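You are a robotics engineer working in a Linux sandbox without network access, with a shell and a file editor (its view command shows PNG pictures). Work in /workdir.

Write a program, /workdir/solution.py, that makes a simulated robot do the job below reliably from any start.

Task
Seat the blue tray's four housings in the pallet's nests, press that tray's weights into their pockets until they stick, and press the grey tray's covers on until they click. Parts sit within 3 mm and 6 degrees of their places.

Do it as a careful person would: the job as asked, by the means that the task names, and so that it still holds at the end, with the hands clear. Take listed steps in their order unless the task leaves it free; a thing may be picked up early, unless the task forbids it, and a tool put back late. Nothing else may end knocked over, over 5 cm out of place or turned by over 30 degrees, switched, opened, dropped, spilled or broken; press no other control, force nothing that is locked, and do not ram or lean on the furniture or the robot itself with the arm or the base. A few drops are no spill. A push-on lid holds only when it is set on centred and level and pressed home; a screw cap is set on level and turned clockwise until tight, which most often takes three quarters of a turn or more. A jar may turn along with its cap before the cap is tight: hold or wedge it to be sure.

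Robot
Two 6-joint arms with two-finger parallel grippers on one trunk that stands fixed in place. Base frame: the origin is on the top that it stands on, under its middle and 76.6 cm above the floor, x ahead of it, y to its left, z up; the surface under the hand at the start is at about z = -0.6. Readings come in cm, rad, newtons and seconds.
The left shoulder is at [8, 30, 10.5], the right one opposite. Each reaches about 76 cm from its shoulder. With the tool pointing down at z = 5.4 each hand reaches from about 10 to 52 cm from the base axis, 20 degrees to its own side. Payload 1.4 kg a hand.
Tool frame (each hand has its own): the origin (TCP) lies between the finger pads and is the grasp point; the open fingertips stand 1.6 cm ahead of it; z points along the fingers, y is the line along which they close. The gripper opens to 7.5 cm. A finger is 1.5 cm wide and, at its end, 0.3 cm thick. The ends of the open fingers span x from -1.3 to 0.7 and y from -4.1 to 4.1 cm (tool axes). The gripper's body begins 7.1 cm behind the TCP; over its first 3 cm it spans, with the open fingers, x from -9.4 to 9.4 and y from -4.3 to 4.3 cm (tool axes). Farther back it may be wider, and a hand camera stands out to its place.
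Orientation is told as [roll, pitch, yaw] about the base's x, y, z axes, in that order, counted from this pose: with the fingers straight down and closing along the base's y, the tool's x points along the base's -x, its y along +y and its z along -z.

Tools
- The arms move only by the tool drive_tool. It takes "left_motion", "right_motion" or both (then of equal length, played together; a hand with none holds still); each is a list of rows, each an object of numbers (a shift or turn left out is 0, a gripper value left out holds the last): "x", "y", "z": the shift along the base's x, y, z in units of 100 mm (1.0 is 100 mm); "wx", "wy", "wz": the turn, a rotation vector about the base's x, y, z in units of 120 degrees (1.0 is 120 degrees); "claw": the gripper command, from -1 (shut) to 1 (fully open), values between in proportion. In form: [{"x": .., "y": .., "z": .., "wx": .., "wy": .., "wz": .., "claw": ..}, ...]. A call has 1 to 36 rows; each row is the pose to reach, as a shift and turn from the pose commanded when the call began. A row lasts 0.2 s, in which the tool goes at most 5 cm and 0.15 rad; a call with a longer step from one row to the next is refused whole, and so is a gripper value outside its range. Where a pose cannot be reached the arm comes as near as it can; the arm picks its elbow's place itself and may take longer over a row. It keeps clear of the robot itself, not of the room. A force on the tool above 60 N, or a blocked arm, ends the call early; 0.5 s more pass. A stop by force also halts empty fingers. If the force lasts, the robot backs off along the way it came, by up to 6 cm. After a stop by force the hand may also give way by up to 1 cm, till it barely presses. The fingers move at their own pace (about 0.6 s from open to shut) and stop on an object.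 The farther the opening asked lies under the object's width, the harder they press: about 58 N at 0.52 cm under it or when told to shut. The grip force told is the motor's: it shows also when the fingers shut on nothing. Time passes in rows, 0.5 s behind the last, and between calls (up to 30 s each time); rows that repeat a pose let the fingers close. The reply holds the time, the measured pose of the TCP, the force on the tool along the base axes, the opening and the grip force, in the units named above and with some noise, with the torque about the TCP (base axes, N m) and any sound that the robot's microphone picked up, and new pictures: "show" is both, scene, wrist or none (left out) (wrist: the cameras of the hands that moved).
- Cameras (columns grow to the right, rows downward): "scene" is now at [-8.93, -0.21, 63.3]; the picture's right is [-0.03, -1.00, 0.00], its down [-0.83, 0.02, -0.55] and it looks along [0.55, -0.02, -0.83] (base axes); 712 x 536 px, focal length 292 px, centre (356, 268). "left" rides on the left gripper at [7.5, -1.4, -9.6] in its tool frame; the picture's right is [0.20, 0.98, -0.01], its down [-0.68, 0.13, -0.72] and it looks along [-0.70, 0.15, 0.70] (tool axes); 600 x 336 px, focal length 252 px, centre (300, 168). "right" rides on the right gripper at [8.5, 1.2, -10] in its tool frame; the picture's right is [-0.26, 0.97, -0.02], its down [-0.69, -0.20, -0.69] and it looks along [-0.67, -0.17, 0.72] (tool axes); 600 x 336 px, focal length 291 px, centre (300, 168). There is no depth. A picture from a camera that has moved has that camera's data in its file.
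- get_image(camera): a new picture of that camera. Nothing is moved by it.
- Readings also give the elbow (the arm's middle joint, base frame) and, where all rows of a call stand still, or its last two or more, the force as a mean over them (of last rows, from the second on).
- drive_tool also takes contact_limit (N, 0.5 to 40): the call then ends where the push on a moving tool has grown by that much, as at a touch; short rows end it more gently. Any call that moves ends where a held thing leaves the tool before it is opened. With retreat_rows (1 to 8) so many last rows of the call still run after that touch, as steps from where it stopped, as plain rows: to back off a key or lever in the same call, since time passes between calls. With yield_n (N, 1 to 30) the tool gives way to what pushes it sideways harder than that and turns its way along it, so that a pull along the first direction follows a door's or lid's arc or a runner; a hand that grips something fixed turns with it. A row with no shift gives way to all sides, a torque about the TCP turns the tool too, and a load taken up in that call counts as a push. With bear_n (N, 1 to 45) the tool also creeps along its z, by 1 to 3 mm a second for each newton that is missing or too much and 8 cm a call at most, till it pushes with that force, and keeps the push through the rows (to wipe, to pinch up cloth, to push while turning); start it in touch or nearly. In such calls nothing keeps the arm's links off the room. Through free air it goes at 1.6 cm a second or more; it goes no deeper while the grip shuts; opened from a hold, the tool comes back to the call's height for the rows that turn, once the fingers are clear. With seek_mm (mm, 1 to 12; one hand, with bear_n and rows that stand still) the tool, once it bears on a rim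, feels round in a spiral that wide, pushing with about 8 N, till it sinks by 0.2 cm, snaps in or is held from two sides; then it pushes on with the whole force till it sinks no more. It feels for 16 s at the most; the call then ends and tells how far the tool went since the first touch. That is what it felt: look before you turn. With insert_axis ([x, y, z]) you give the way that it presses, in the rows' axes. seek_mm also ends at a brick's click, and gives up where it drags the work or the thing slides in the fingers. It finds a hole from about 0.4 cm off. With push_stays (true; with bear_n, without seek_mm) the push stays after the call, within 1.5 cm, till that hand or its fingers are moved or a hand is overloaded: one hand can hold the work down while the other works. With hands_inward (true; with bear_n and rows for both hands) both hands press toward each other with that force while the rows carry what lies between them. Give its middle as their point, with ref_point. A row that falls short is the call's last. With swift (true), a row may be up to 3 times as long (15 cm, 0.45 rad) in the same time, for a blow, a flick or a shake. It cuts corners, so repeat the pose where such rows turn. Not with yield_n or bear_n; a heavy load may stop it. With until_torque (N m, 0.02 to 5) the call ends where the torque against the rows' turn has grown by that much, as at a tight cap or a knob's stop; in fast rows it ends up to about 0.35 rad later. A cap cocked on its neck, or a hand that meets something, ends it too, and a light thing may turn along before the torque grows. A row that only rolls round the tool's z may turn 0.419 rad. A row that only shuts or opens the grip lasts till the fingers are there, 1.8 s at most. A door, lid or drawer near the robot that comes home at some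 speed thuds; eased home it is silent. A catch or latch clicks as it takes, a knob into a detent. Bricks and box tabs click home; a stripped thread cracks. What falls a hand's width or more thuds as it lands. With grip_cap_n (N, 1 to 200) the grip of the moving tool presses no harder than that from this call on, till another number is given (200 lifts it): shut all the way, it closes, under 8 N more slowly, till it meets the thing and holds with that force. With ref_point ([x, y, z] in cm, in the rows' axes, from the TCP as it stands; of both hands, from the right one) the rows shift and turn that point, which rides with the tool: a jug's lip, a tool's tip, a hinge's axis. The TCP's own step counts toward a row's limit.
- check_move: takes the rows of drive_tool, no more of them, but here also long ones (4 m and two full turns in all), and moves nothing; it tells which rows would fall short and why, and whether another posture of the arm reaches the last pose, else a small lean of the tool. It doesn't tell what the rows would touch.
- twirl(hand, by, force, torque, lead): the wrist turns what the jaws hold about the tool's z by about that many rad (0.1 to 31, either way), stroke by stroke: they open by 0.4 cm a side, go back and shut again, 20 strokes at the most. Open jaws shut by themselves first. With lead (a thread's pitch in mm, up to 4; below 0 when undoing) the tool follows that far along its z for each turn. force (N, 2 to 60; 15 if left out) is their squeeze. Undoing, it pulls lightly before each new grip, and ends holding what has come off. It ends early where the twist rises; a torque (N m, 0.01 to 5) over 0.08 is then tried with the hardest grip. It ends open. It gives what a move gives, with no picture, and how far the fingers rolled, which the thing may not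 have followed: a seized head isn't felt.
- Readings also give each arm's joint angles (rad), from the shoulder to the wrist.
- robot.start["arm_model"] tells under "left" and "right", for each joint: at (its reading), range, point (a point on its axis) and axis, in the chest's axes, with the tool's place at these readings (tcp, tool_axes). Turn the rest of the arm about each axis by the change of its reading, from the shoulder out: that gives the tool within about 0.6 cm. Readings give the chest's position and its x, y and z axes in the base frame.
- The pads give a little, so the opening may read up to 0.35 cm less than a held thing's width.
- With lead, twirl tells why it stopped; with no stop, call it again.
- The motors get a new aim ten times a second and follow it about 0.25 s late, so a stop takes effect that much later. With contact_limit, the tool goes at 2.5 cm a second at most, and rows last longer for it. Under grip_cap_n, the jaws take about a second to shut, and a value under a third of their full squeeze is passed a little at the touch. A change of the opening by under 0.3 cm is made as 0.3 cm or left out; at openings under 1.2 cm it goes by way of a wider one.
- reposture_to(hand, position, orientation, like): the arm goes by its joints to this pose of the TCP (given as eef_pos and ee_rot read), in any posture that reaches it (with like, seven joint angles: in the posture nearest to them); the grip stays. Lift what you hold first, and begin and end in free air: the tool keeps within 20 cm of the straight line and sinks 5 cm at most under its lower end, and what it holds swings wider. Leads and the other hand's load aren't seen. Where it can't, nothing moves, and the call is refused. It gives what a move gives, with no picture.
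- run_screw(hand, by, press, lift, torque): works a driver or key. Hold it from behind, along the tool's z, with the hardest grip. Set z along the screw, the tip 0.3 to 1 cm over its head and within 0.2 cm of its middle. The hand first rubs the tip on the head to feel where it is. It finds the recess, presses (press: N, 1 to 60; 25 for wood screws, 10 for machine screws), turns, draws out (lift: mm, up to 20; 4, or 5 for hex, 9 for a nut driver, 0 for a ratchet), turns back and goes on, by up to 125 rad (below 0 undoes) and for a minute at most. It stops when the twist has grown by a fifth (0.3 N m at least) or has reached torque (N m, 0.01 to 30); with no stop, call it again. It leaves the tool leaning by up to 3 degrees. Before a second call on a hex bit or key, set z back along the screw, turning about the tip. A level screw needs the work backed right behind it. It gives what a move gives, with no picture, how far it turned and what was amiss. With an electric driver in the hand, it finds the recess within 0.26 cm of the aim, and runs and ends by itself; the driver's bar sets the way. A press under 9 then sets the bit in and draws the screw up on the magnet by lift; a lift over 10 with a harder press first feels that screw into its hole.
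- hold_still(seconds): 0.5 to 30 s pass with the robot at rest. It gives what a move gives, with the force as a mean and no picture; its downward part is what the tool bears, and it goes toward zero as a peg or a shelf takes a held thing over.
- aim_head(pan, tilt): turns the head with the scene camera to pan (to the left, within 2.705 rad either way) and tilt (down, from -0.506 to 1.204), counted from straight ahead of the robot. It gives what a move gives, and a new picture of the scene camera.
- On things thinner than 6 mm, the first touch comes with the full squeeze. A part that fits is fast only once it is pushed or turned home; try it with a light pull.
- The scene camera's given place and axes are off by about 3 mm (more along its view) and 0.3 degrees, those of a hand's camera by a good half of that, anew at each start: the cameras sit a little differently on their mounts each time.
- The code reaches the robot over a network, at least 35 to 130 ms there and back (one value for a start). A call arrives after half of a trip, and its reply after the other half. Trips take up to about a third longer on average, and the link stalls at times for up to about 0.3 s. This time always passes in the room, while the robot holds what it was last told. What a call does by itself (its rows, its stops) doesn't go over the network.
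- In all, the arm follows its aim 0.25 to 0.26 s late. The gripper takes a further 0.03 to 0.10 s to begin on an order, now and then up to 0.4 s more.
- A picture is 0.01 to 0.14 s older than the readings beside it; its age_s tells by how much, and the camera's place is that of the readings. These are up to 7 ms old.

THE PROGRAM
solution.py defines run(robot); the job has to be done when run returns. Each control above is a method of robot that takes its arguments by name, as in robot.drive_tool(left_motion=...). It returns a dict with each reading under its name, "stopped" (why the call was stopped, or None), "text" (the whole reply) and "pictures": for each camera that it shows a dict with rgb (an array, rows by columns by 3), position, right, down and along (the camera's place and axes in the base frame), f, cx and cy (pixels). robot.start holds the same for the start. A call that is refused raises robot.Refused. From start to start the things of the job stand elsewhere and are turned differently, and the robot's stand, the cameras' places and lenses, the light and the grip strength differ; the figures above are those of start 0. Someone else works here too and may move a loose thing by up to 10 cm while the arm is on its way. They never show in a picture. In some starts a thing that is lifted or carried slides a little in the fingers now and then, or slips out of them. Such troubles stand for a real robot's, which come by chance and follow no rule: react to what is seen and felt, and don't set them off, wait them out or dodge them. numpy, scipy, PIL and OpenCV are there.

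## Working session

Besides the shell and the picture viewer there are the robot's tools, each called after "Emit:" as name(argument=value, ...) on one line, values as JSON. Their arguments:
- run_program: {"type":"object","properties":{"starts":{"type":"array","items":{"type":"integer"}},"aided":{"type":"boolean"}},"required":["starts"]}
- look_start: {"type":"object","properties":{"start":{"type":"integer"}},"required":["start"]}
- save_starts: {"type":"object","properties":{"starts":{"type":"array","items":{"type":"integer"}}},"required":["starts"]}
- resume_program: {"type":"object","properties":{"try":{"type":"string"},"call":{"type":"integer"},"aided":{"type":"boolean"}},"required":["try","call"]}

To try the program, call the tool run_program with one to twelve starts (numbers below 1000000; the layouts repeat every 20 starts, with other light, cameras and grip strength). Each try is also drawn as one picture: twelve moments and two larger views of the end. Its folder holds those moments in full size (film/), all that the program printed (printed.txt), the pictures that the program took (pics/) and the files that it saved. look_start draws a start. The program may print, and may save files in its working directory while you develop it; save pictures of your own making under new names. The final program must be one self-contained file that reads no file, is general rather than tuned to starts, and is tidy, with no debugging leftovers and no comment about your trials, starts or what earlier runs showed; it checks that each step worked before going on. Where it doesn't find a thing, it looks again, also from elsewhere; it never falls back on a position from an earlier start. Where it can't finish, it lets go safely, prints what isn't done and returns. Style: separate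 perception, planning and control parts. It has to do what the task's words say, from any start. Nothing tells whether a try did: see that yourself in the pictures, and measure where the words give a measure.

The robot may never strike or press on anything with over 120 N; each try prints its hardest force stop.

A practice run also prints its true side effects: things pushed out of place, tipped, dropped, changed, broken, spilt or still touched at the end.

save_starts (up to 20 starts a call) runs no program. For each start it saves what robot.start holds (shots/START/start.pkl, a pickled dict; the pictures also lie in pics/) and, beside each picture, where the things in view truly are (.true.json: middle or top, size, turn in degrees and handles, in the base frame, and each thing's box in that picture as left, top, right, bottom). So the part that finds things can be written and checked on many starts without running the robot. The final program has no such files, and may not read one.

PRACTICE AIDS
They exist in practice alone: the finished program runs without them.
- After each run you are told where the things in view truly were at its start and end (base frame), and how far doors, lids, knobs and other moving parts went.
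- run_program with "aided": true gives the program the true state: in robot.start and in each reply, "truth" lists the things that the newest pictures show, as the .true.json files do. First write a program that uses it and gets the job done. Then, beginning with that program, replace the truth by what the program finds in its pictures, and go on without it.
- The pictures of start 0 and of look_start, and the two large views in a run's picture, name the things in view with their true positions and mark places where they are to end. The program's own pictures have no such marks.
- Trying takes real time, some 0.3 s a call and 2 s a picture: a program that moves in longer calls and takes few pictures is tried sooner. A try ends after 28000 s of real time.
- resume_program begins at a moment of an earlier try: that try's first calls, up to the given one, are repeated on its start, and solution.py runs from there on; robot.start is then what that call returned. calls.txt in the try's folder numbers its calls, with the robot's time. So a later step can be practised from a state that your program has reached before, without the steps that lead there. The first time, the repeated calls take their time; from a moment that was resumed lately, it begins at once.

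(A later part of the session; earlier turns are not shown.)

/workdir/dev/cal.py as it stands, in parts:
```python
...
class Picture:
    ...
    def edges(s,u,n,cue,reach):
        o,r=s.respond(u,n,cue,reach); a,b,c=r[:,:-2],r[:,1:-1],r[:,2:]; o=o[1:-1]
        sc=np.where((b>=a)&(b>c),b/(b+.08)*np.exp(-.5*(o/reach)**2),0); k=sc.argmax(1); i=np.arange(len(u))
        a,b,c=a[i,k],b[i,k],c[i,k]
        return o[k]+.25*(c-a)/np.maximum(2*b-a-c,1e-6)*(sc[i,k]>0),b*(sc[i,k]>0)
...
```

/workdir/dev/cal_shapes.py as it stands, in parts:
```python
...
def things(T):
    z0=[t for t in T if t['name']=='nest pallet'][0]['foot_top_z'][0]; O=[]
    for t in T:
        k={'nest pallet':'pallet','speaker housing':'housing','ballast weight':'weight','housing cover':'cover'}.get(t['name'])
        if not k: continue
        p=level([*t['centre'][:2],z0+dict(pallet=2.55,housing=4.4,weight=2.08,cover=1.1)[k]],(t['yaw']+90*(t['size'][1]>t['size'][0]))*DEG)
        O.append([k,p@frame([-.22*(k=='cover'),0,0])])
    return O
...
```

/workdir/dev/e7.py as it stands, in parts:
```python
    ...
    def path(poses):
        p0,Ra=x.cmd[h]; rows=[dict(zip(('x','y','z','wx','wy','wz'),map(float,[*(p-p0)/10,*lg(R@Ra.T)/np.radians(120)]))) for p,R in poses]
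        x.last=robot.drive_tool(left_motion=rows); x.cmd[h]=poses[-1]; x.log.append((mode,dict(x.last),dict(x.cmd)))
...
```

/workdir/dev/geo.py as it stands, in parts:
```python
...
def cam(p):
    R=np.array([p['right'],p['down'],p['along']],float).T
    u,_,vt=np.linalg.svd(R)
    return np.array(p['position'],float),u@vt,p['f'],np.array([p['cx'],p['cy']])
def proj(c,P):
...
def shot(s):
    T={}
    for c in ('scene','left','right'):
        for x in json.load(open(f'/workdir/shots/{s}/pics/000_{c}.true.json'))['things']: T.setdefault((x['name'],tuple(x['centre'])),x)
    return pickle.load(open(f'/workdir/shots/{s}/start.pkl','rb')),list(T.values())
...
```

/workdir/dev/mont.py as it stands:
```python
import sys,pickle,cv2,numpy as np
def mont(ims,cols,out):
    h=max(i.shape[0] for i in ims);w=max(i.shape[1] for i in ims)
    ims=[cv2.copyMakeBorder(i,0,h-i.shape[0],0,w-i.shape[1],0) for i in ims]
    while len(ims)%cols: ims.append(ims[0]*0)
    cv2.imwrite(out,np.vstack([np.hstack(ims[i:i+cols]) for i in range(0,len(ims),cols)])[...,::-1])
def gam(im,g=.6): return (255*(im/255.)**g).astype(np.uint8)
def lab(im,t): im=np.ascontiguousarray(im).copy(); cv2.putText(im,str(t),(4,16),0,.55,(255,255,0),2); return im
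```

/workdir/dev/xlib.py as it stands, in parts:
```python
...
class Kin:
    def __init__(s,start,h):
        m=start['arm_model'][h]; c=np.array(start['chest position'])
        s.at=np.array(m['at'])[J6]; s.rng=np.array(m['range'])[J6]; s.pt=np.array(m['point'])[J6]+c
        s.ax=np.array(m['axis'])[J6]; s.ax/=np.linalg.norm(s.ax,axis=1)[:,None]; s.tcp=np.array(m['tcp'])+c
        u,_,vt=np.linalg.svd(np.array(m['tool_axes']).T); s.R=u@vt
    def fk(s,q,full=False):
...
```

View /workdir/v/a.png

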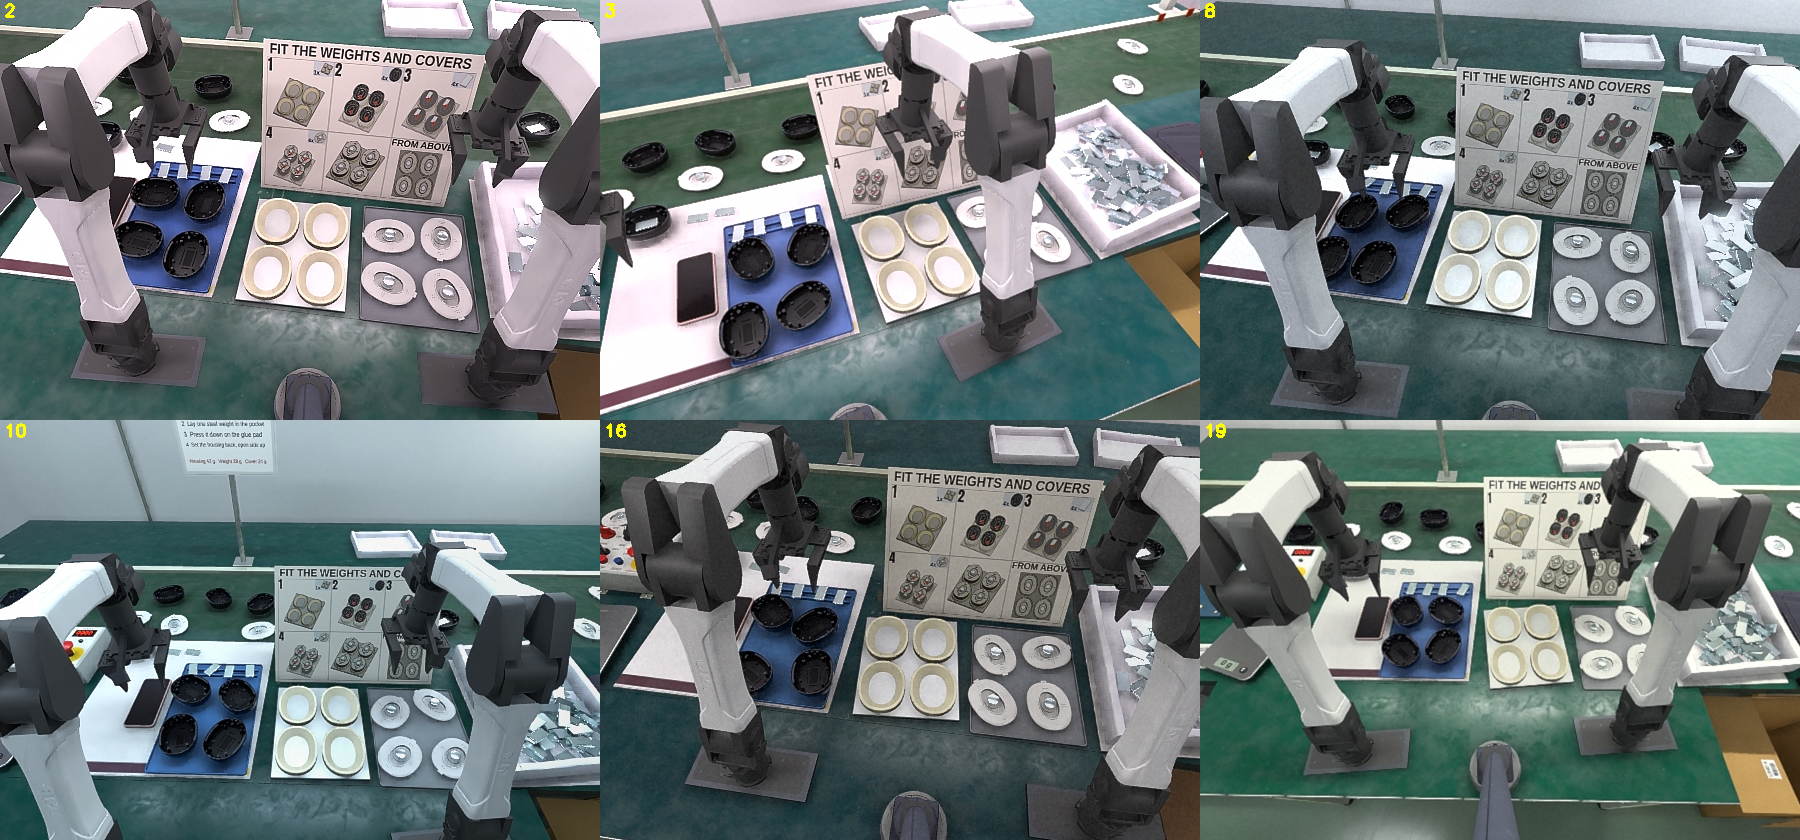

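```bash
cd /workdir; cat > src/a_geometry.py <<'E'
"""Seats four speaker housings in a pallet and fits their weights and covers.

Lengths are in cm, angles in rad, and poses are 4 x 4 matrices (or stacks of them).
"""
import itertools
from dataclasses import dataclass

import cv2
import numpy as np
from scipy import ndimage
from scipy.linalg import block_diag
from scipy.spatial.transform import Rotation

# =============================================================================
# Geometry
# =============================================================================

DEG = np.pi / 180
UP = np.array([0.0, 0.0, 1.0])
FLAT = np.array([1.0, 1.0, 0.0])


def norm(vectors):
    return np.linalg.norm(vectors, axis=-1)


def unit(vectors):
    return vectors / np.maximum(norm(vectors), 1e-9)[..., None]


def rot(vector):
    return Rotation.from_rotvec(vector).as_matrix()


def rotvec(pose):
    return Rotation.from_matrix(pose[..., :3, :3]).as_rotvec()


def orthonormal(matrix):
    u, _, vt = np.linalg.svd(np.array(matrix, float))
    return u @ vt


def frame(place=(0, 0, 0), axes=np.eye(3)):
    pose = np.zeros(np.broadcast_shapes(np.shape(place)[:-1], axes.shape[:-2]) + (4, 4))
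    pose[..., :3, :3], pose[..., :3, 3], pose[..., 3, 3] = axes, place, 1
    return pose


def level(place, yaw=0.0):
    return frame(place, rot(np.multiply.outer(yaw, UP)))


def origin(pose):
    return pose[..., :3, 3]


def inv(pose):
    return np.linalg.inv(pose)


def apply(pose, points):
    return np.asarray(points) @ pose[..., :3, :3].swapaxes(-1, -2) + pose[..., None, :3, 3]


def shifted(pose, shift):
    return frame(origin(pose) + shift, pose[..., :3, :3])


def twist(six):
    """The pose given by a shift and a rotation vector."""
    return frame(six[..., :3], rot(six[..., 3:]))


def untwist(pose):
    return np.concatenate([origin(pose), rotvec(pose)], -1)


def yaw_of(pose):
    return np.arctan2(pose[..., 1, 0], pose[..., 0, 0])


def tilt_of(pose):
    return np.arccos(np.clip(abs(pose[..., 2, 2]), 0, 1))


def apart(a, b):
    """The distance of two poses as seen from above."""
    return norm((origin(a) - origin(b)) * FLAT)


E
cat > src/b_shapes.py <<'E'
# =============================================================================
# Shapes of the parts and of the fingers
# =============================================================================

# What the inner side of an edge looks like against the outer side. BAND is the
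# housing's rim: a narrow grey strip with black inside it.
DARK, LIGHT, COOL, WARM, BAND = np.eye(5)
BAND_WIDTH = 0.16
NEAR, ALL, FAR = 1, 0, -1
OVAL, SQUARE = 2.245, 12.0


@dataclass
class Outline:
    """Points on edges that run counter-clockwise, and from which side they show."""
    points: np.ndarray
    tangents: np.ndarray
    cues: np.ndarray
    sides: np.ndarray

    def __len__(self):
        return len(self.points)

    def __getitem__(self, which):
        return Outline(*(field[which] for field in vars(self).values()))

    def moved(self, shift):
        return Outline(self.points + shift, self.tangents, self.cues, self.sides)

    def thinned(self, count):
        return self[np.unique(np.linspace(0, len(self) - 1, count).astype(int))]

    def shown_to(self, eye):
        facing = (np.cross(self.tangents, UP) * unit(eye - self.points)).sum(-1)
        return self.sides * (facing - 0.05) >= 0


def joined(*outlines):
    return Outline(*map(np.concatenate, zip(*(vars(each).values() for each in outlines))))


def oval(a, b, z, cue=DARK, side=ALL, count=80):
    angles = (np.arange(count) + 0.5) * 2 * np.pi / count
    circle = np.c_[np.cos(angles), np.sin(angles)]
    points = circle * [a, b] / np.linalg.norm(circle, OVAL, axis=1, keepdims=True)
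    points = np.c_[points, np.full(count, z)]
    tangents = unit(np.roll(points, -1, 0) - np.roll(points, 1, 0))
    return Outline(points, tangents, np.tile(cue, (count, 1)), np.full(count, side))


def polyline(corners, step, cue, side=ALL):
    corners, pieces = np.array(corners, float), []
    for a, b in zip(corners, corners[1:]):
        count = max(3, round(norm(b - a) / step))
        pieces.append(Outline(np.linspace(a, b, count + 2)[1:-1], np.tile(unit(b - a), (count, 1)),
                              np.tile(cue, (count, 1)), np.full(count, side)))
    return joined(*pieces)


def oblong(a, b, z, step, cue, side=ALL):
    return polyline([(a, b, z), (-a, b, z), (-a, -b, z), (a, -b, z), (a, b, z)], step, cue, side)


def within(points, a, b, power=OVAL):
    return abs(points[..., 0] / a) ** power + abs(points[..., 1] / b) ** power < 1


@dataclass(eq=False)
class Shape:
    """A thing's form. Its origin lies in the middle of its main edge, x along its length."""
    name: str
    outline: Outline
    slices: list                # level sections (half length, half width, z), the widest first
    foot: float                 # how far it reaches below the origin
    top: float = 0.0            # and above it
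    rest: float = 0.0           # the origin's usual height over the table
    hollow: float = 0.0         # how deep one can look into it
    power: float = OVAL
    middles: tuple = ((0, 0, 0),)

    def hides(self, points, eye):
        """Which of the points it keeps from the eye (all in its own frame)."""
        hidden = np.zeros(len(points), bool)
        rays = (eye - points) / np.maximum(eye[2] - points[:, 2:], 1e-3)
        for middle in self.middles:
            ends = points - middle
            behind = np.any([(ends[:, 2] < z - 0.3)
                             & within(ends + rays * (z - ends[:, 2:]), a + 0.15, b + 0.15, self.power)
                             for a, b, z in self.slices], axis=0)
            in_hollow = ((ends[:, 2] > -self.hollow) & within(ends, 4.9, 3.85)
                         & within(ends - rays * ends[:, 2:], 4.9, 3.85))
            hidden |= behind & ~in_hollow
        return hidden


NESTS = tuple((x, y, 0) for x in (-6.25, 6.25) for y in (-5.25, 5.25))
NEST = joined(oval(5.86, 4.80, -0.09, LIGHT + WARM, count=48), oval(5.285, 4.23, 0, DARK, count=48),
              oval(3.835, 2.78, -1.365, COOL, count=48))
PALLET = Shape("pallet", joined(*map(NEST.moved, NESTS), oblong(12.58, 10.53, -1.44, 1.4, LIGHT)),
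               [(5.85, 4.8, 0)], foot=2.55, rest=2.55, hollow=1.5, middles=NESTS)
HOUSING = Shape("housing", oval(5.205, 4.147, 0, BAND, count=120),
                [(5.3, 4.25, 0), (5.3, 4.25, -1.9), (4.4, 3.4, -3.0)], foot=3.6, rest=4.4, hollow=2.1)
WEIGHT = Shape("weight", joined(oblong(2.205, 1.105, 0, 0.22, LIGHT + WARM, FAR),
                                oblong(2.2, 1.1, -0.04, 0.22, LIGHT + WARM, NEAR)),
               [(2.2, 1.1, 0)], foot=0.5, rest=2.08, power=SQUARE)
COVER = Shape("cover", joined(oval(5.32, 4.265, 0, LIGHT, FAR), oval(5.335, 4.28, -0.07, LIGHT, NEAR),
                              oval(2.945, 1.895, 0.23, DARK, count=48)),
              [(5.35, 4.3, 0.1), (5.1, 4.05, -0.85), (1.15, 1.15, 0.9)], foot=0.85, top=0.9, rest=1.21)

# Where each part's origin belongs: over its nest's top, or over its housing's rim.
SEAT_HEIGHT = {HOUSING: 2.25, WEIGHT: -1.5, COVER: 0.25}

FULLY_OPEN = 7.5
FINGERTIP = np.array([0.05, 0.0, 1.55])
# A finger's sections in the tool frame: z, x from, x to, thickness.
FINGER_SECTIONS = ((1.55, -0.45, 0.65, 0.26), (-1.22, -2.9, 0.67, 0.74),
                   (-5.6, -4.0, 0.69, 2.56), (-7.5, -4.0, 0.69, 2.6))


def open_fingers():
    """The outline that the fully open fingers show to the hand's camera."""
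    corners = np.array([(-3.0, 0.08, -1.35), (-0.45, 0.01, 1.51), (0.55, 0.02, 1.55), (0.65, 0.26, 1.55),
                        (0.667, 0.742, -1.22), (0.686, 2.557, -5.6)]) + [0, FULLY_OPEN / 2, 0]
    return joined(polyline(corners[::-1], 0.3, DARK), polyline(corners * [1, -1, 1], 0.3, DARK))


def gripper_blocks(opening):
    """The gripper as convex blocks, each given by its corners in the tool frame."""
    blocks = [list(itertools.product((-9.4, 0.3), (-4.6, 4.6), (-6.9, -9.0)))]
    for side in (-1, 1):
        for pair in zip(FINGER_SECTIONS, FINGER_SECTIONS[1:]):
            blocks.append([(x, side * (opening / 2 + y), z)
                           for z, x0, x1, thick in pair for x in (x0, x1) for y in (0, thick)])
    return np.array(blocks)


E
cat > src/c_vision.py <<'E'
# =============================================================================
# Perception: edges in one picture
# =============================================================================

class Picture:
    """A camera picture, with the means to find edges of a given kind in it."""
    DIRECTIONS = 16

    def __init__(self, data):
        self.rgb = cv2.GaussianBlur(np.asarray(data["rgb"], np.float32), (0, 0), 0.6)
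        self.size = np.array(self.rgb.shape[1::-1])
        self.focal = data["f"]
        self.centre = np.array([data["cx"], data["cy"]]) - 0.5
        self.told = frame(data["position"], orthonormal([data["right"], data["down"], data["along"]]).T)
        self.blocked = np.zeros(self.rgb.shape[:2], np.uint8)
        self._gaps = None

    def pixels(self, points):
        return points[..., :2] / np.maximum(points[..., 2:], 0.5) * self.focal + self.centre

    def at(self, image, pixels):
        where = np.clip(pixels + 0.5, 0, self.size - 1).astype(int)
        return image[where[..., 1], where[..., 0]]

    def shows(self, pixels):
        return ((pixels > 3) & (pixels < self.size - 4)).all(-1) & (self.at(self.blocked, pixels) == 0)

    def block_out(self, blocks):
        self.blocked[:] = 0
        for corners in self.pixels(blocks):
            cv2.fillConvexPoly(self.blocked, cv2.convexHull(np.round(corners).astype(np.int32)), 1)
        self.blocked = cv2.dilate(self.blocked, np.ones((9, 9), np.uint8))

    def trace(self, pose, outline):
        """An outline's pixels, their outward normals, and how they shift with a twist of its pose."""
        points = apply(pose, outline.points)
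        depth = np.maximum(points[:, 2], 0.5)
        slope = np.zeros((len(points), 2, 3))
        slope[:, 0, 0] = slope[:, 1, 1] = self.focal / depth
        slope[:, :, 2] = -points[:, :2] * (self.focal / depth ** 2)[:, None]
        slope = slope @ pose[:3, :3]
        normals = unit((slope @ outline.tangents[..., None])[..., 0])[:, ::-1] * [-1, 1]
        turning = np.cross(outline.points[:, None], slope)
        return self.pixels(points), normals, np.concatenate([slope, turning], 2)

    def edge_gaps(self, pixels, normals, cues):
        """How far each pixel lies from an edge of its direction and kind."""
        if self._gaps is None:
            self._gaps = np.array(list(self._gap_maps()))
        count = self.DIRECTIONS
        direction = np.round(np.arctan2(normals[..., 1], normals[..., 0]) * count / (2 * np.pi)).astype(int)
        x, y = np.moveaxis(np.clip(pixels + 0.5, 0, self.size - 1).astype(int), -1, 0)
        kinds = cues.argmax(1) % 4, (4 - cues[:, ::-1].argmax(1)) % 4
        return np.minimum(*(self._gaps[kind // 2 * count + (direction + kind * count // 2) % count, y, x]
                            for kind in kinds))

    def _gap_maps(self):
        smooth = cv2.GaussianBlur(self.rgb, (0, 0), 0.7)
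        light = smooth.mean(2)
        for channel in (light, smooth[..., 0] - smooth[..., 2]):
            gx, gy = (cv2.Sobel(channel, cv2.CV_32F, *way) / (light + 40) * 1250 for way in ((1, 0), (0, 1)))
            rows, columns = np.nonzero(
                cv2.Canny(gx.astype(np.int16), gy.astype(np.int16), 120, 200, L2gradient=True))
            angles = np.arctan2(gy[rows, columns], gx[rows, columns])
            for direction in np.arange(self.DIRECTIONS) * 2 * np.pi / self.DIRECTIONS:
                alike = np.cos(angles - direction) > 0.88
                free = np.ones(light.shape, np.uint8)
                free[rows[alike], columns[alike]] = 0
                yield cv2.distanceTransform(free, cv2.DIST_L2, 3)

    def nearest_edges(self, pixels, normals, cues, widths, reach):
        """The offset along each normal to the likeliest edge of its kind, and that edge's strength."""
        offsets = np.arange(-reach - 0.5, reach + 0.6, 0.5)

        def colours(beyond):
            grid = pixels[:, None] + (offsets + np.reshape(beyond, (-1, 1)))[..., None] * normals[:, None]
            along = normals[:, None, ::-1] * [1, -1]
            return np.mean([cv2.remap(self.rgb, (grid + k * along).astype(np.float32), None, cv2.INTER_CUBIC,
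                                      borderMode=cv2.BORDER_REPLICATE) for k in (-1.5, 0, 1.5)], axis=0)

        if cues[0] @ BAND:
            response = band_response(lambda beyond: colours(beyond).mean(2), widths)
        else:
            response = step_response(colours(-0.5), colours(0.5), cues)
        before, here, after = response[:, :-2], response[:, 1:-1], response[:, 2:]
        offsets = offsets[1:-1]
        merit = ((here >= before) & (here > after)) * here / (here + 0.08) * np.exp(-0.5 * (offsets / reach) ** 2)
        best = np.arange(len(pixels)), merit.argmax(1)
        found = merit[best] > 0
        fine = 0.25 * (after - before)[best] / np.maximum((2 * here - before - after)[best], 1e-6)
        return offsets[best[1]] + fine * found, here[best] * found

    def balanced(self):
        """The colours without the camera's cast, with white at about 1."""
        colours = self.rgb.reshape(-1, 3)
        light = colours.mean(1)
        pale = colours[(light >= np.median(light)) & (colours.max(1) < 250) & (np.ptp(colours, axis=1) < 0.25 * light)]
        cast = np.median(pale / pale.mean(1, keepdims=True), axis=0) if len(pale) else 1
        return self.rgb / cast / np.percentile(light, 97)


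def step_response(inner, outer, cues):
    def warmth(colours):
        return (colours[..., 0] - colours[..., 2]) / (colours.mean(2) + 40)

    light = inner.mean(2)
    lighter = (outer.mean(2) - light) / ((light.max(1) + light.min(1))[:, None] / 2 + 40)
    warmer = warmth(outer) - warmth(inner)
    return norm(np.maximum(np.stack([lighter, -lighter, warmer, -warmer], 2), 0) * cues[:, None, :4])


def band_response(light, widths):
    """Matches the two steps on either side of a grey band; the band's own shade is fitted, too."""
    half = widths / 2
    inside, outside = light(-half - 2), light(half + 2)
    inner_step, outer_step = light(0.5 - half) - light(-0.5 - half), light(half + 0.5) - light(half - 0.5)
    overlap = np.exp(-(widths[:, None] / 2) ** 2)
    scale = (inside.min(1) + outside.max(1))[:, None] / 2 + 50
    responses = []
    for shade in np.median(inside.min(1)) + np.geomspace(15, 120, 10):
        rise, onward = np.maximum(shade - inside, 5), outside - shade
        size = np.sqrt(rise ** 2 + onward ** 2 + 2 * rise * onward * overlap + 1)
        responses.append(np.maximum(rise * inner_step + onward * outer_step, 0) / size / scale)
    return max(responses, key=lambda response: response.max(1).sum())


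@dataclass
class Fit:
    pose: np.ndarray            # in the camera's frame
    covariance: np.ndarray
    support: float              # the share of the outline that lies on edges


def rough_twist(picture, outline, pose, covariance):
    """Searches the likely twists of a pose, ever more finely, for one that puts the outline on edges."""
    outline = outline.thinned(120)
    pixels, normals, slope = picture.trace(pose, outline)
    basis = np.linalg.cholesky(covariance)
    _, sizes, modes = np.linalg.svd((slope @ basis).reshape(-1, 6), full_matrices=False)
    basis, sizes = basis @ modes.T, sizes / np.sqrt(len(outline)) + 1e-6
    if sizes[0] < 0.7:
        return np.zeros(6)
    shifts = (slope @ basis).reshape(-1, 6).T
    chance = np.random.default_rng(0)
    trials = chance.normal(size=(int(np.clip(250 * sizes[0], 500, 5000)), 6))
    trials *= np.where(sizes > 0.4 * sizes[0], 1.4, 0.8)
    for tolerance in np.geomspace(max(2.5, sizes[0] / 2), 2, 4 + int(2 * np.sqrt(sizes[0]))):
        moved = pixels + (trials @ shifts).reshape(len(trials), -1, 2)
        misses = np.minimum(picture.edge_gaps(moved, normals, outline.cues) / tolerance, 1)
        cost = np.where(picture.shows(moved), misses, 0.7).mean(1) + 0.004 * norm(trials) ** 2
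        best = trials[np.argsort(cost)[:40]]
        scatter = chance.normal(size=(480, 6)) * np.minimum(0.6, 0.25 * tolerance / sizes)
        trials = np.r_[best, np.repeat(best, 12, 0) + scatter]
    return basis @ best[0]


def fit_outline(picture, outline, pose, covariance):
    """Fits an outline that is expected at a pose. A seventh unknown lets all its edges swell alike."""
    prior = np.linalg.inv(block_diag(covariance, 0.15 ** 2))
    change = np.r_[rough_twist(picture, outline, pose, covariance), 0]
    for reach, slack in ((3.5, 2.0), (3, 1.2), (2.5, 0.8), (2, 0.7)):
        pixels, normals, slope = picture.trace(pose @ twist(change[:6]), outline)
        across = np.c_[(normals[:, None] @ slope)[:, 0], np.ones(len(outline))]
        widths = BAND_WIDTH * abs((across[:, :3] * np.cross(outline.tangents, UP)).sum(1))
        offsets, strengths = picture.nearest_edges(pixels, normals, outline.cues, widths, reach)
        offsets = offsets - change[6]
        shown = picture.shows(pixels)
        trust = shown * strengths ** 2 / (strengths ** 2 + 0.02 ** 2)
        step = np.zeros(7)
        for _ in range(4):
            weights = trust / (1 + ((offsets - across @ step) / slack) ** 2) ** 2 / 0.5 ** 2
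            knowledge = across.T @ (across * weights[:, None]) + prior
            step = np.linalg.solve(knowledge, across.T @ (weights * offsets) - prior @ change)
        change = np.r_[untwist(twist(change[:6]) @ twist(step[:6])), change[6] + step[6]]
    on_edge = (abs(offsets - across @ step) < 1) & (trust > 0.4)
    support = on_edge.sum() / max(shown.sum(), 0.8 * len(outline))
    return Fit(pose @ twist(change[:6]), np.linalg.inv(knowledge)[:6, :6], support)


def sweep(picture, camera, outline, places):
    """Tries an outline at many level poses; yields those that match, the best first."""
    outline, view = outline.thinned(110), inv(camera)
    yaws = np.arange(-90, 90, 9) * DEG
    costs = np.ones((len(yaws), len(places)))
    middles = apply(view, places)[:, None].astype(np.float32)
    for cost, yaw in zip(costs, yaws):
        axes = (view @ level((0, 0, 0), yaw))[:3, :3].T
        points = middles + (outline.points @ axes).astype(np.float32)
        pixels = picture.pixels(points)
        normals = (picture.pixels(points + 0.1 * outline.tangents @ axes) - pixels)[..., ::-1] * [-1, 1]
        tolerance = np.maximum(2.5, 0.6 * picture.focal / middles[..., 2])
        misses = np.minimum(picture.edge_gaps(pixels, normals, outline.cues) / tolerance, 1)
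        cost[:] = np.where(picture.shows(pixels), misses, 0.8).mean(1)
    while costs.size and costs.min() < 0.7:
        turn, best = np.unravel_index(costs.argmin(), costs.shape)
        yield level(places[best], yaws[turn])
        costs[:, norm(places - places[best]) < 2] = 1


def colour_masks(picture):
    """For each shape, where the picture has its colour and where it has that of its tray."""
    colours = picture.balanced()
    red, green, blue = np.moveaxis(colours, 2, 0)
    light = colours.mean(2)
    is_blue = (blue > 1.2 * green) & (blue > 1.4 * red) & (blue > 0.12)
    is_grey = np.ptp(colours, axis=2) < 0.22 * light
    is_beige = (red > 1.05 * blue) & (red > 0.9 * green) & (light > 0.45)
    own = {PALLET: is_beige, HOUSING: (light < 0.3) & (np.ptp(colours, axis=2) < 0.07),
           WEIGHT: (light > 0.35) & (np.ptp(colours, axis=2) < 0.35 * light), COVER: is_grey & (light > 0.65)}
    return own, {HOUSING: is_blue, WEIGHT: is_blue, COVER: is_grey & (light > 0.15) & (light < 0.8)}


def share_of(mask, picture, points):
    """The share of the points in view (in the camera's frame, along the last axis) that fall on a mask."""
    pixels = picture.pixels(points)
    shown = picture.shows(pixels)
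    return (picture.at(mask, pixels) & shown).sum(-1) / np.maximum(shown.sum(-1), 0.6 * shown.shape[-1])


E
cat > /tmp/a.py <<'E'
import sys,time; sys.path.insert(0,'/workdir/dev')
import geo
from mont import *
for f in('a_geometry','b_shapes','c_vision'): exec(open(f'src/{f}.py').read())
ims=[]
for s in (3,10,19,2,8,16):
    p=Picture(geo.shot(s)[0]['pictures']['scene']); own,tr=colour_masks(p); im=np.zeros_like(p.rgb,np.uint8)+np.uint8([0,90,0])
    im[tr[COVER]]=110; im[own[COVER]]=255; im[own[PALLET]]=(255,200,0); im[own[HOUSING]]=0; im[tr[HOUSING]]=(0,0,255); ims.append(im[20:440,56:656])
mont(ims,3,'v/a.png')
E
python3 /tmp/a.py
```

```text
(no output)
```

View /workdir/v/a.png

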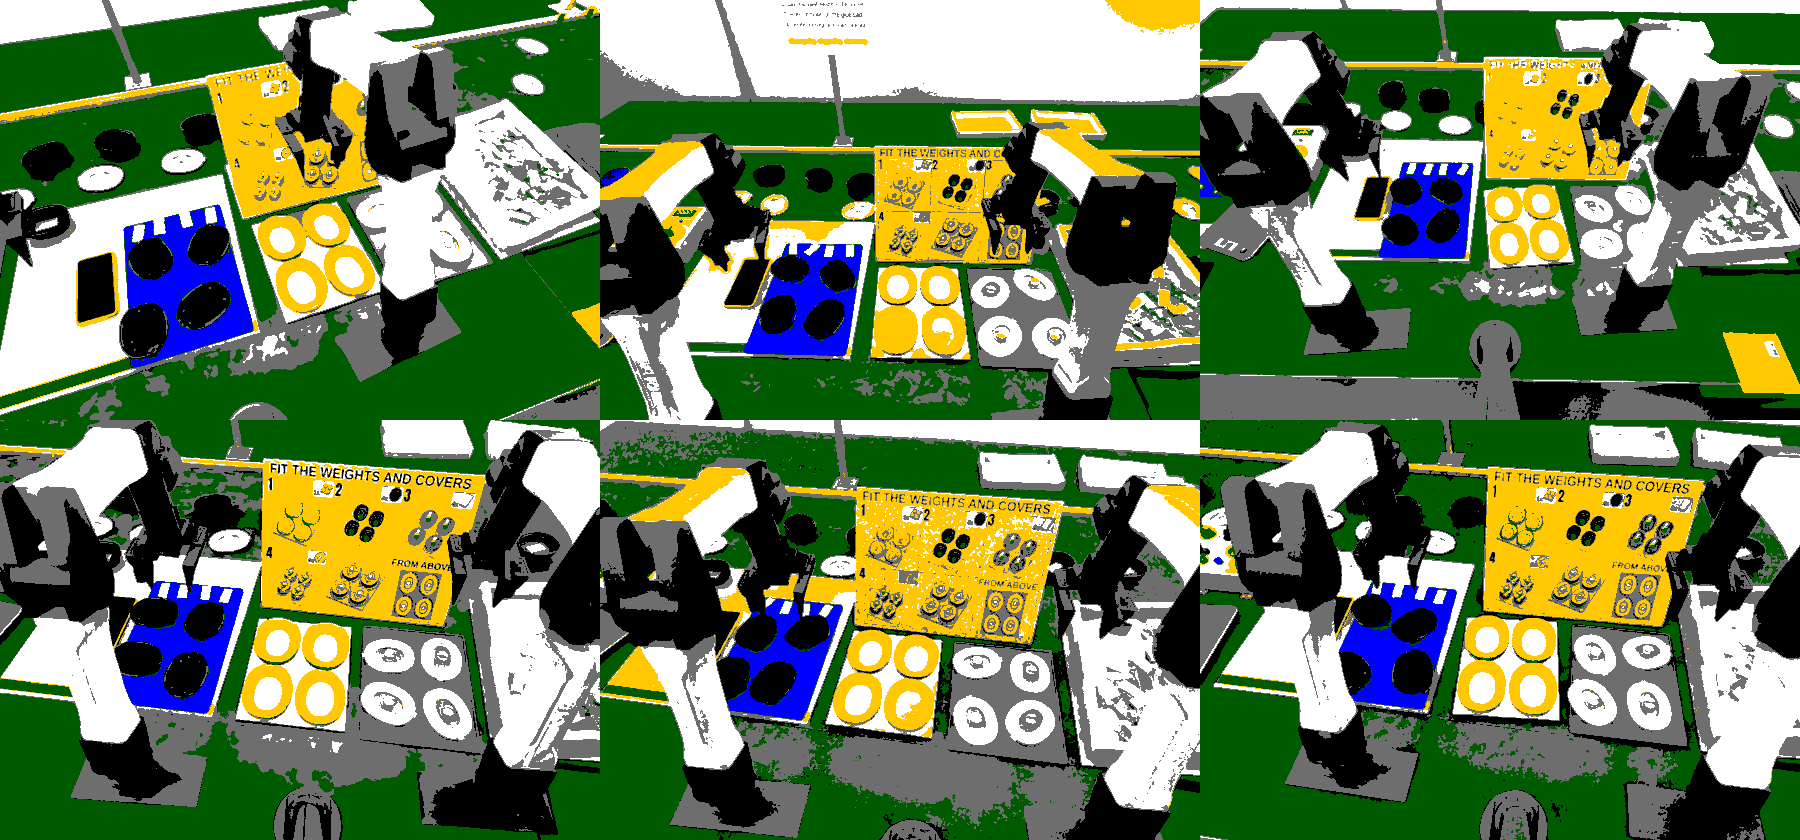

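```bash
cd /workdir; sed -i 's/COVER: is_grey \& (light > 0.15) \& (light < 0.8)}/COVER: is_grey \& (light > 0.15)}/' src/c_vision.py
cat >> src/a_geometry.py <<'E'
class Chain:
    """The kinematics of one arm as its motors see it."""
    JOINTS = [0, 1, 3, 4, 5, 6]

    def __init__(self, start, hand):
        model, chest = start["arm_model"][hand], np.array(start["chest position"])
        self.home = np.array(model["at"])[self.JOINTS]
        self.low, self.high = np.array(model["range"])[self.JOINTS].T
        self.points = np.array(model["point"])[self.JOINTS] + chest
        self.axes = unit(np.array(model["axis"], float)[self.JOINTS])
        self.tool = frame(model["tcp"] + chest, orthonormal(model["tool_axes"]).T)

    def forward(self, joints):
        """The tool's pose, and how it shifts and turns with each joint."""
        turns = rot(((joints - self.home)[..., None] * self.axes).reshape(-1, 3)).reshape(joints.shape + (3, 3))
        links = frame(self.points, turns) @ frame(-self.points)
        for k in range(1, 6):
            links[..., k, :, :] = links[..., k - 1, :, :] @ links[..., k, :, :]
        tool = links[..., 5, :, :] @ self.tool
        axes = (links[..., :3, :3] @ self.axes[..., None])[..., 0]
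        levers = origin(tool)[..., None, :] - origin(links @ frame(self.points))
        return tool, np.concatenate([np.cross(axes, levers), axes], -1)

    def inverse(self, tool, joints=None):
        """The joint angles for tool poses, and how far they stay inside their ranges (below 0: no way)."""
        if joints is None:
            x, y, _ = np.moveaxis(origin(tool) - self.points[0], -1, 0)
            joints = np.broadcast_to(self.home, tool.shape[:-2] + (6,)).copy()
            joints[..., 0] = np.arctan2(y, x)
            upright, slopes = self.forward(joints)
            joints[..., 5] += (rotvec(tool @ inv(upright)) * slopes[..., 5, 3:]).sum(-1)
        scale = np.repeat([1.0, 20.0], 3)
        for _ in range(30):
            reached, slopes = self.forward(joints)
            error = np.concatenate([origin(tool) - origin(reached), rotvec(tool @ inv(reached))], -1) * scale
            if abs(error).max() < 1e-3:
                break
            slopes = slopes * scale
            step = np.linalg.solve(slopes @ slopes.swapaxes(-1, -2) + 0.1 * np.eye(6), slopes @ error[..., None])[..., 0]
            joints = joints + step / np.maximum(1, abs(step).max(-1, keepdims=True) / 0.4)
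        margin = np.minimum(joints - self.low, self.high - joints).min(-1)
        return joints, np.where(norm(error) < 0.05, margin, -1.0)


E
cat > src/d_world.py <<'E'
# =============================================================================
# Perception: where things are, and how the arms' readings err
# =============================================================================

def spread(across, up, tilt, turn):
    """Standard deviations of a pose: two in cm, two in degrees."""
    return np.array([across, across, up, tilt * DEG, tilt * DEG, turn * DEG])


FIT_NOISE = spread(0.015, 0.015, 0.25, 0.15)
CREEP = spread(0.01, 0.002, 0.02, 0.05)
NUDGED = spread(0.5, 0.15, 3, 7)
SEEN = 0.6


class Belief:
    """One Gaussian over all that is unknown (an iterated Kalman filter)."""

    def __init__(self):
        self.mean, self.covariance = np.zeros(0), np.zeros((0, 0))

    def add(self, sigmas):
        slot = len(self.mean) + np.arange(len(sigmas))
        self.mean, self.covariance = np.pad(self.mean, (0, len(slot))), np.pad(self.covariance, (0, len(slot)))
        self.loosen(slot, sigmas)
        return slot

    def loosen(self, slot, sigmas):
        self.covariance[slot, slot] += np.square(sigmas)

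    def renew(self, slot, sigmas, kept=0.0):
        """Forgets a slot's values, all but a share that is kept."""
        kept = np.broadcast_to(kept, slot.shape)
        self.mean[slot] *= kept
        self.covariance[slot] *= kept[:, None]
        self.covariance[:, slot] *= kept
        self.loosen(slot, sigmas * np.sqrt(1 - kept ** 2))

    def expect(self, model):
        """The pose that a model gives, its slope against the unknowns, and its covariance."""
        poses = model(self.mean + np.eye(len(self.mean) + 1, len(self.mean), -1) * 1e-5)
        slope = untwist(inv(poses[0]) @ poses[1:]).T / 1e-5
        return poses[0], slope, slope @ self.covariance @ slope.T + np.diag(FIT_NOISE ** 2)

    def absorb(self, model, fit):
        before = self.mean
        for _ in range(3):
            pose, slope, expected = self.expect(model)
            gain = np.linalg.solve(expected, slope @ self.covariance).T
            self.mean = before + gain @ (untwist(inv(pose) @ fit.pose) + slope @ (self.mean - before))
        kept = np.eye(len(before)) - gain @ slope
        self.covariance = (kept @ self.covariance @ kept.T
                           + gain @ (fit.covariance + np.diag(FIT_NOISE ** 2)) @ gain.T)


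class Located:
    """Something whose pose follows from the belief."""

    def __init__(self, belief):
        self.belief = belief

    def pose_for(self, values):
        raise NotImplementedError

    @property
    def pose(self):
        return self.pose_for(self.belief.mean)


class Table(Located):
    def __init__(self, belief):
        super().__init__(belief)
        self.slot = belief.add([0.7])

    def pose_for(self, values):
        return frame((values[..., self.slot] - 0.5) * UP)


class Tool(Located):
    """An arm's true tool pose: the read one, put right for offsets, sag and play in the joints."""
    PLAY = np.array([0.002, 0.0015, 0.0015, 0.003, 0.003, 0.003])

    def __init__(self, belief, chain):
        super().__init__(belief)
        self.chain, self.joints, self.reading, self.opening = chain, chain.home, chain.tool, FULLY_OPEN
        self.offset = belief.add([0.01, 0.025, 0.02, 0.06, 0.04, 0.06])
        self.sag = belief.add([1e-5, 2e-4, 4e-4, 1e-3, 7e-4, 1e-4])
        self.base = belief.add([0.4, 0.4, 0.4, 0.006, 0.016, 0.006])
        self.play = belief.add(self.PLAY)

    def read(self, reading, opening):
        joints = self.chain.inverse(reading)[0]
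        self.belief.renew(self.play, self.PLAY, 0.98 * np.exp(-abs(joints - self.joints) / 0.004))
        self.joints, self.reading, self.opening = joints, reading, opening

    def _bent(self, joints, values, play):
        levers = self.chain.forward(joints)[1][..., 2]
        return self.chain.forward(joints + values[..., self.offset] + values[..., self.sag] * levers + play)[0]

    def _base(self, values):
        bent_home = self._bent(self.chain.home, values, 0)
        return frame(origin(self.chain.tool)) @ twist(values[..., self.base]) @ frame(-origin(bent_home))

    def pose_for(self, values):
        return self._base(values) @ self._bent(self.joints, values, values[..., self.play])

    def joints_for(self, poses):
        """The joint readings that bring the tool to true poses, and their margin to the limits."""
        values = self.belief.mean
        bent, margin = self.chain.inverse(inv(self._base(values)) @ poses)
        joints = unsagged = bent - values[self.offset] - values[self.play]
        for _ in range(2):
            joints = unsagged - values[self.sag] * self.chain.forward(joints)[1][..., 2]
        room = np.minimum(joints - self.chain.low, self.chain.high - joints).min(-1)
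        return joints, np.where(margin > -1, room, -1.0)

    def reading_for(self, poses):
        return self.chain.forward(self.joints_for(poses)[0])[0]


class Attached(Located):
    """Something that sits on, in or is held by a parent."""

    def __init__(self, belief, parent, anchor, sigmas):
        super().__init__(belief)
        self.parent, self.anchor, self.slot = parent, anchor, belief.add(sigmas)

    def pose_for(self, values):
        own = self.anchor @ twist(values[..., self.slot])
        return self.parent.pose_for(values) @ own if self.parent else own


class Camera(Attached):
    def __init__(self, belief, tool, sigmas):
        super().__init__(belief, tool, np.eye(4), sigmas)
        self.picture = None

    def take(self, data):
        self.picture = Picture(data)
        self.anchor = self.picture.told
        if self.parent:
            self.anchor = inv(self.parent.reading) @ self.anchor
            self.picture.block_out(apply(inv(self.pose) @ self.parent.pose, gripper_blocks(self.parent.opening)))


class Thing(Attached):
    def __init__(self, belief, shape, parent, pose, sigmas):
        super().__init__(belief, parent, inv(parent.pose) @ pose, sigmas)
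        self.shape = shape

    def put(self, parent, pose, sigmas):
        self.parent, self.anchor = parent, inv(parent.pose) @ pose
        self.belief.renew(self.slot, sigmas)

    def loosen(self, sigmas):
        self.belief.loosen(self.slot, sigmas)


class World:
    """What the cameras have shown so far."""

    def __init__(self, start):
        self.belief = Belief()
        self.table = Table(self.belief)
        self.tools = {hand: Tool(self.belief, Chain(start, hand)) for hand in ("left", "right")}
        self.cameras = {hand: Camera(self.belief, tool, spread(0.1, 0.2, 0.15, 0.15))
                        for hand, tool in self.tools.items()}
        self.cameras["scene"] = Camera(self.belief, None, spread(0.2, 0.4, 0.3, 0.3))
        self.things = []

    def add(self, shape, pose, sigmas):
        self.things.append(Thing(self.belief, shape, self.table, pose, sigmas))
        return self.things[-1]

    def all(self, shape):
        return [thing for thing in self.things if thing.shape is shape]

    def visible_outline(self, camera, thing):
        """The stretch of a thing's outline that the camera's last picture should show well, or None."""
        picture, lens, pose, outline = camera.picture, camera.pose, thing.pose, thing.shape.outline
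        eye = origin(inv(pose) @ lens)
        outline = outline[outline.shown_to(eye)]
        points = apply(inv(lens) @ pose, outline.points)
        shown = picture.shows(picture.pixels(points)) & (points[:, 2] > 3) & (unit(eye - outline.points)[:, 2] > 0.4)
        for other in self.things:
            if shown.any():
                into = inv(other.pose)
                shown &= ~other.shape.hides(apply(into @ pose, outline.points), origin(into @ lens))
        enough = 0.06 if thing.shape is PALLET else 0.3
        return outline[shown] if shown.mean() > enough else None

    def _measure(self, camera, target, outline, slack=None):
        def model(values):
            return inv(camera.pose_for(values)) @ target.pose_for(values)

        pose, _, covariance = self.belief.expect(model)
        if slack is not None:
            covariance = covariance + np.diag(slack ** 2)
        fit = fit_outline(camera.picture, outline, pose, covariance)
        change = untwist(inv(pose) @ fit.pose)
        surprise = change @ np.linalg.solve(covariance, change)
        note("fit", target, len(outline), fit.support, surprise, change, slack is not None)  # DEV
        if fit.support < SEEN or surprise > 30:
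            return False
        if slack is not None:
            target.loosen(slack)
        self.belief.absorb(model, fit)
        return True

    def measure(self, camera, thing, slack=None):
        """Looks for a thing at its expected place, give or take a slack, and learns from it if it is there."""
        outline = self.visible_outline(camera, thing)
        return outline is not None and self._measure(camera, thing, outline, slack)

    def measure_fingers(self, camera):
        return self._measure(camera, camera.parent, open_fingers())

    def observe(self, camera):
        """Learns from the camera's last picture. Returns the things seen, and those that it misses."""
        def prominence(thing):
            outline = self.visible_outline(camera, thing)
            return len(outline) / norm(origin(thing.pose) - origin(camera.pose)) if outline else 0

        for thing in self.things:
            thing.loosen(CREEP)
        ranks = {thing: prominence(thing) for thing in self.things}
        due = sorted(filter(ranks.get, ranks), key=lambda thing: (thing.parent is not camera.parent, -ranks[thing]))
        missed = [thing for thing in due if not self.measure(camera, thing)]
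        missed = [thing for thing in missed if not self.measure(camera, thing, NUDGED)]
        return set(due) - set(missed), set(missed)

    def search(self, camera, shape, near, radius, height=None, on_tray=False):
        """Yields poses near a place where the last picture shows something like the shape."""
        picture, view = camera.picture, inv(camera.pose)
        own, tray = colour_masks(picture)
        a, b, _ = shape.slices[0]
        steps = np.arange(-radius, radius, 0.3 if shape is WEIGHT else 0.45)
        places = np.stack(np.meshgrid(steps, steps, 0.0), -1).reshape(-1, 3)
        places = places[norm(places) < radius] + near * FLAT + origin(self.table.pose) + (height or shape.rest) * UP

        def share(mask, ring):
            return share_of(mask, picture, apply(view, places)[:, None] + ring.points @ view[:3, :3].T)

        inner = 0.6 if shape is WEIGHT else 0.85
        places = places[share(own[shape], joined(*map(oval(inner * a, inner * b, 0, count=12).moved, shape.middles))) > 0.55]
        if on_tray:
            places = places[share(tray[shape], oval(a + 1.2, b + 1.2, -0.6 * shape.foot, count=24)) > 0.2]
        yield from sweep(picture, camera.pose, shape.outline, places)


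E
cat > dev/t_survey.py <<'E'
import sys,time; sys.path.insert(0,'/workdir/dev')
import geo
from mont import *
for f in('a_geometry','b_shapes','c_vision','d_world'): exec(open(f'/workdir/src/{f}.py').read())
LAST=[]
def note(*a): LAST[:]=a
NM={PALLET:'nest pallet',HOUSING:'speaker housing',WEIGHT:'ballast weight',COVER:'housing cover'}
def tpose(t,shape,z0): return level([*t['centre'][:2],z0+shape.rest],(t['yaw']+90*(shape is PALLET))*DEG)@frame([-.25*(shape is COVER),0,0])
def survey(st,data,T,out):
    W=World(st); cam=W.cameras['scene']; cam.take(data); z0=[t for t in T if t['name']=='nest pallet'][0]['foot_top_z'][0]
    for shape in NM:
        n=0
        for pose in itertools.islice(W.search(cam,shape,np.array([30,0,0]) if shape is PALLET else origin(W.things[0].pose),45,on_tray=shape is not PALLET),10):
            if any(apart(pose,t.pose)<shape.slices[0][1]*1.7 for t in W.all(shape)): continue
            th=W.add(shape,pose,spread(.5,.04,.05 if shape is PALLET else .7,8)); ok=W.measure(cam,th)
            tp=min([tpose(t,shape,z0) for t in T if t['name']==NM[shape]],key=lambda p:apart(p,th.pose))
            out.append((shape.name,ok,LAST[3],apart(tp,th.pose),((yaw_of(tp)-yaw_of(th.pose))/DEG+90)%180-90,th.pose[2,3]-tp[2,3]))
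            if not ok: W.things.remove(th)
            elif shape is PALLET: break
    return W
if __name__=='__main__':
    out=[];t0=time.time()
    for s in range(40):
        st,T=geo.shot(s); o=[]; survey(st,st['pictures']['scene'],T,o); out+=[(s,*x) for x in o]
    print(time.time()-t0)
    for sh in NM:
        A=np.array([(x[0],*x[2:]) for x in out if x[1]==sh.name],float); g=A[:,3]<1.5
        print(sh.name,'true',g.sum(),'accepted',A[g,1].sum(),'support',np.percentile(A[g,2],[0,10,50]),'err',np.percentile(abs(A[g&(A[:,1]>0),3:]),[50,90,100],axis=0).T.ravel(),'\n false',A[~g][np.argsort(-A[~g,2])[:5]][:,[0,2,3]].round(2).tolist())
E
export OMP_NUM_THREADS=1; python3 dev/t_survey.py
```

```text
214.04814624786377
pallet true 40 accepted 40.0 support [0.909 0.945 0.97 ] err [0.432 0.92  1.019 0.289 0.574 0.85  0.327 0.642 0.855] 
 false []
housing true 148 accepted 141.0 support [0.467 0.65  0.787] err [ 0.789  1.252  1.5    8.401 26.432 52.552  0.348  0.683  0.891] 
 false [[7.0, 0.91, 1.76], [14.0, 0.88, 2.04], [6.0, 0.79, 1.61], [25.0, 0.74, 1.6], [38.0, 0.71, 1.51]]
weight true 150 accepted 150.0 support [0.65 0.85 1.  ] err [ 0.471  0.908  1.344  0.657  1.844 10.694  0.448  0.834  0.987] 
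 false [[18.0, 0.98, 31.07], [17.0, 0.95, 28.26], [12.0, 0.94, 14.76], [20.0, 0.91, 16.34], [16.0, 0.9, 5.35]]
cover true 153 accepted 149.0 support [0.422 0.844 0.922] err [0.652 1.022 1.295 0.567 1.505 2.729 0.47  0.786 1.046] 
 false [[4.0, 0.98, 49.12], [26.0, 0.95, 49.15], [30.0, 0.95, 47.96], [19.0, 0.95, 54.35], [32.0, 0.95, 48.67]]
```

```bash
cd /workdir; python3 - <<'E'
s=open('src/b_shapes.py').read()
s=s.replace("    middles: tuple = ((0, 0, 0),)\n","    middles: tuple = ((0, 0, 0),)\n    from_afar: Outline = None   # what shows of it when its fine edges don't\n")
s=s.replace("rest=4.4, hollow=2.1)","rest=4.4, hollow=2.1,\n                from_afar=joined(oval(5.2, 4.15, 0, DARK, FAR), oval(5.0, 3.95, -2.4, DARK, NEAR)))")
open('src/b_shapes.py','w').write(s)
s=open('src/d_world.py').read()
s=s.replace("thing.pose, thing.shape.outline\n","thing.pose, camera.outline_of(thing.shape)\n").replace("sweep(picture, camera.pose, shape.outline, places)","sweep(picture, camera.pose, camera.outline_of(shape), places)")
s=s.replace("gripper_blocks(self.parent.opening)))\n","gripper_blocks(self.parent.opening)))\n\n    def outline_of(self, shape):\n        return shape.outline if self.parent else shape.from_afar or shape.outline\n")
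open('src/d_world.py','w').write(s)
s=open('src/c_vision.py').read()
s=s.replace("""        cost[:] = np.where(picture.shows(pixels), misses, 0.8).mean(1)
""","""        shown = outline.sides * (middles[:, 0] @ (np.cross(outline.tangents, UP) @ axes).T) <= 0
        cost[:] = (np.where(picture.shows(pixels), misses, 0.8) * shown).sum(1) / shown.sum(1)
""")
open('src/c_vision.py','w').write(s)
E
cat > /tmp/a.py <<'E'
exec(open('dev/t_survey.py').read().split("if __name__")[0])
R={}
for s in range(0,40,2):
    s+=s>=20
    st,T=geo.shot(s); W=World(st); cam=W.cameras['scene']; cam.take(st['pictures']['scene']); pt=[t for t in T if t['name']=='nest pallet'][0]; z0=pt['foot_top_z'][0]
    W.belief.mean[0]=z0+.5; W.belief.covariance[0,0]=1e-3
    for sh in (PALLET,WEIGHT,COVER):
        for t in T:
            if t['name']==NM[sh]: W.measure(cam,W.add(sh,tpose(t,sh,z0),spread(.04,.03,.1,.4)))
    m,C=W.belief.mean.copy(),W.belief.covariance.copy(); n=len(W.things)
    for rf,rn,z in [(5.2,5.,-2.4),(5.2,4.8,-2.4),(5.2,4.6,-2.4),(5.2,4.4,-2.4),(5.3,4.6,-2.4),(5.1,4.6,-2.4),(5.2,5.,-1.8),(5.2,5.2,-1.5),(5.2,5.2,-1.8)]:
        HOUSING.from_afar=joined(oval(rf,rf-1.05,0,DARK,FAR),oval(rn,rn-1.05,z,DARK,NEAR))
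        for t in T:
            if t['name']!=NM[HOUSING]: continue
            W.belief.mean,W.belief.covariance=m.copy(),C.copy(); del W.things[n:]
            tp=tpose(t,HOUSING,z0); th=W.add(HOUSING,tp,spread(.5,.04,.7,8))
            if W.measure(cam,th): R.setdefault((rf,rn,z),[]).append([LAST[3],*(origin(th.pose)-origin(tp))[:2],abs(yaw_of(inv(tp)@th.pose))/DEG])
for k,v in R.items(): v=np.array(v); print(k,len(v),np.median(v,0),np.percentile(abs(v),90,axis=0))
E
export OMP_NUM_THREADS=1; python3 /tmp/a.py
```

```text
(5.2, 5.0, -2.4) 74 [0.956 0.017 0.101 2.143] [1.    0.182 0.249 4.769]
(5.2, 4.8, -2.4) 74 [0.956 0.011 0.099 2.071] [1.    0.165 0.226 4.769]
(5.2, 4.6, -2.4) 74 [0.956 0.011 0.099 2.071] [1.    0.165 0.226 4.769]
(5.2, 4.4, -2.4) 74 [0.956 0.011 0.099 2.071] [1.    0.165 0.226 4.769]
(5.3, 4.6, -2.4) 74 [ 0.955 -0.081  0.03   4.85 ] [1.    0.19  0.205 8.168]
(5.1, 4.6, -2.4) 74 [0.931 0.107 0.135 2.724] [ 1.     0.235  0.362 10.396]
(5.2, 5.0, -1.8) 76 [ 0.961 -0.031  0.055  2.33 ] [1.    0.105 0.126 4.46 ]
(5.2, 5.2, -1.5) 76 [ 0.935 -0.016  0.092  2.401] [0.981 0.127 0.177 6.383]
(5.2, 5.2, -1.8) 76 [0.925 0.081 0.133 2.18 ] [0.987 0.183 0.246 4.923]
```

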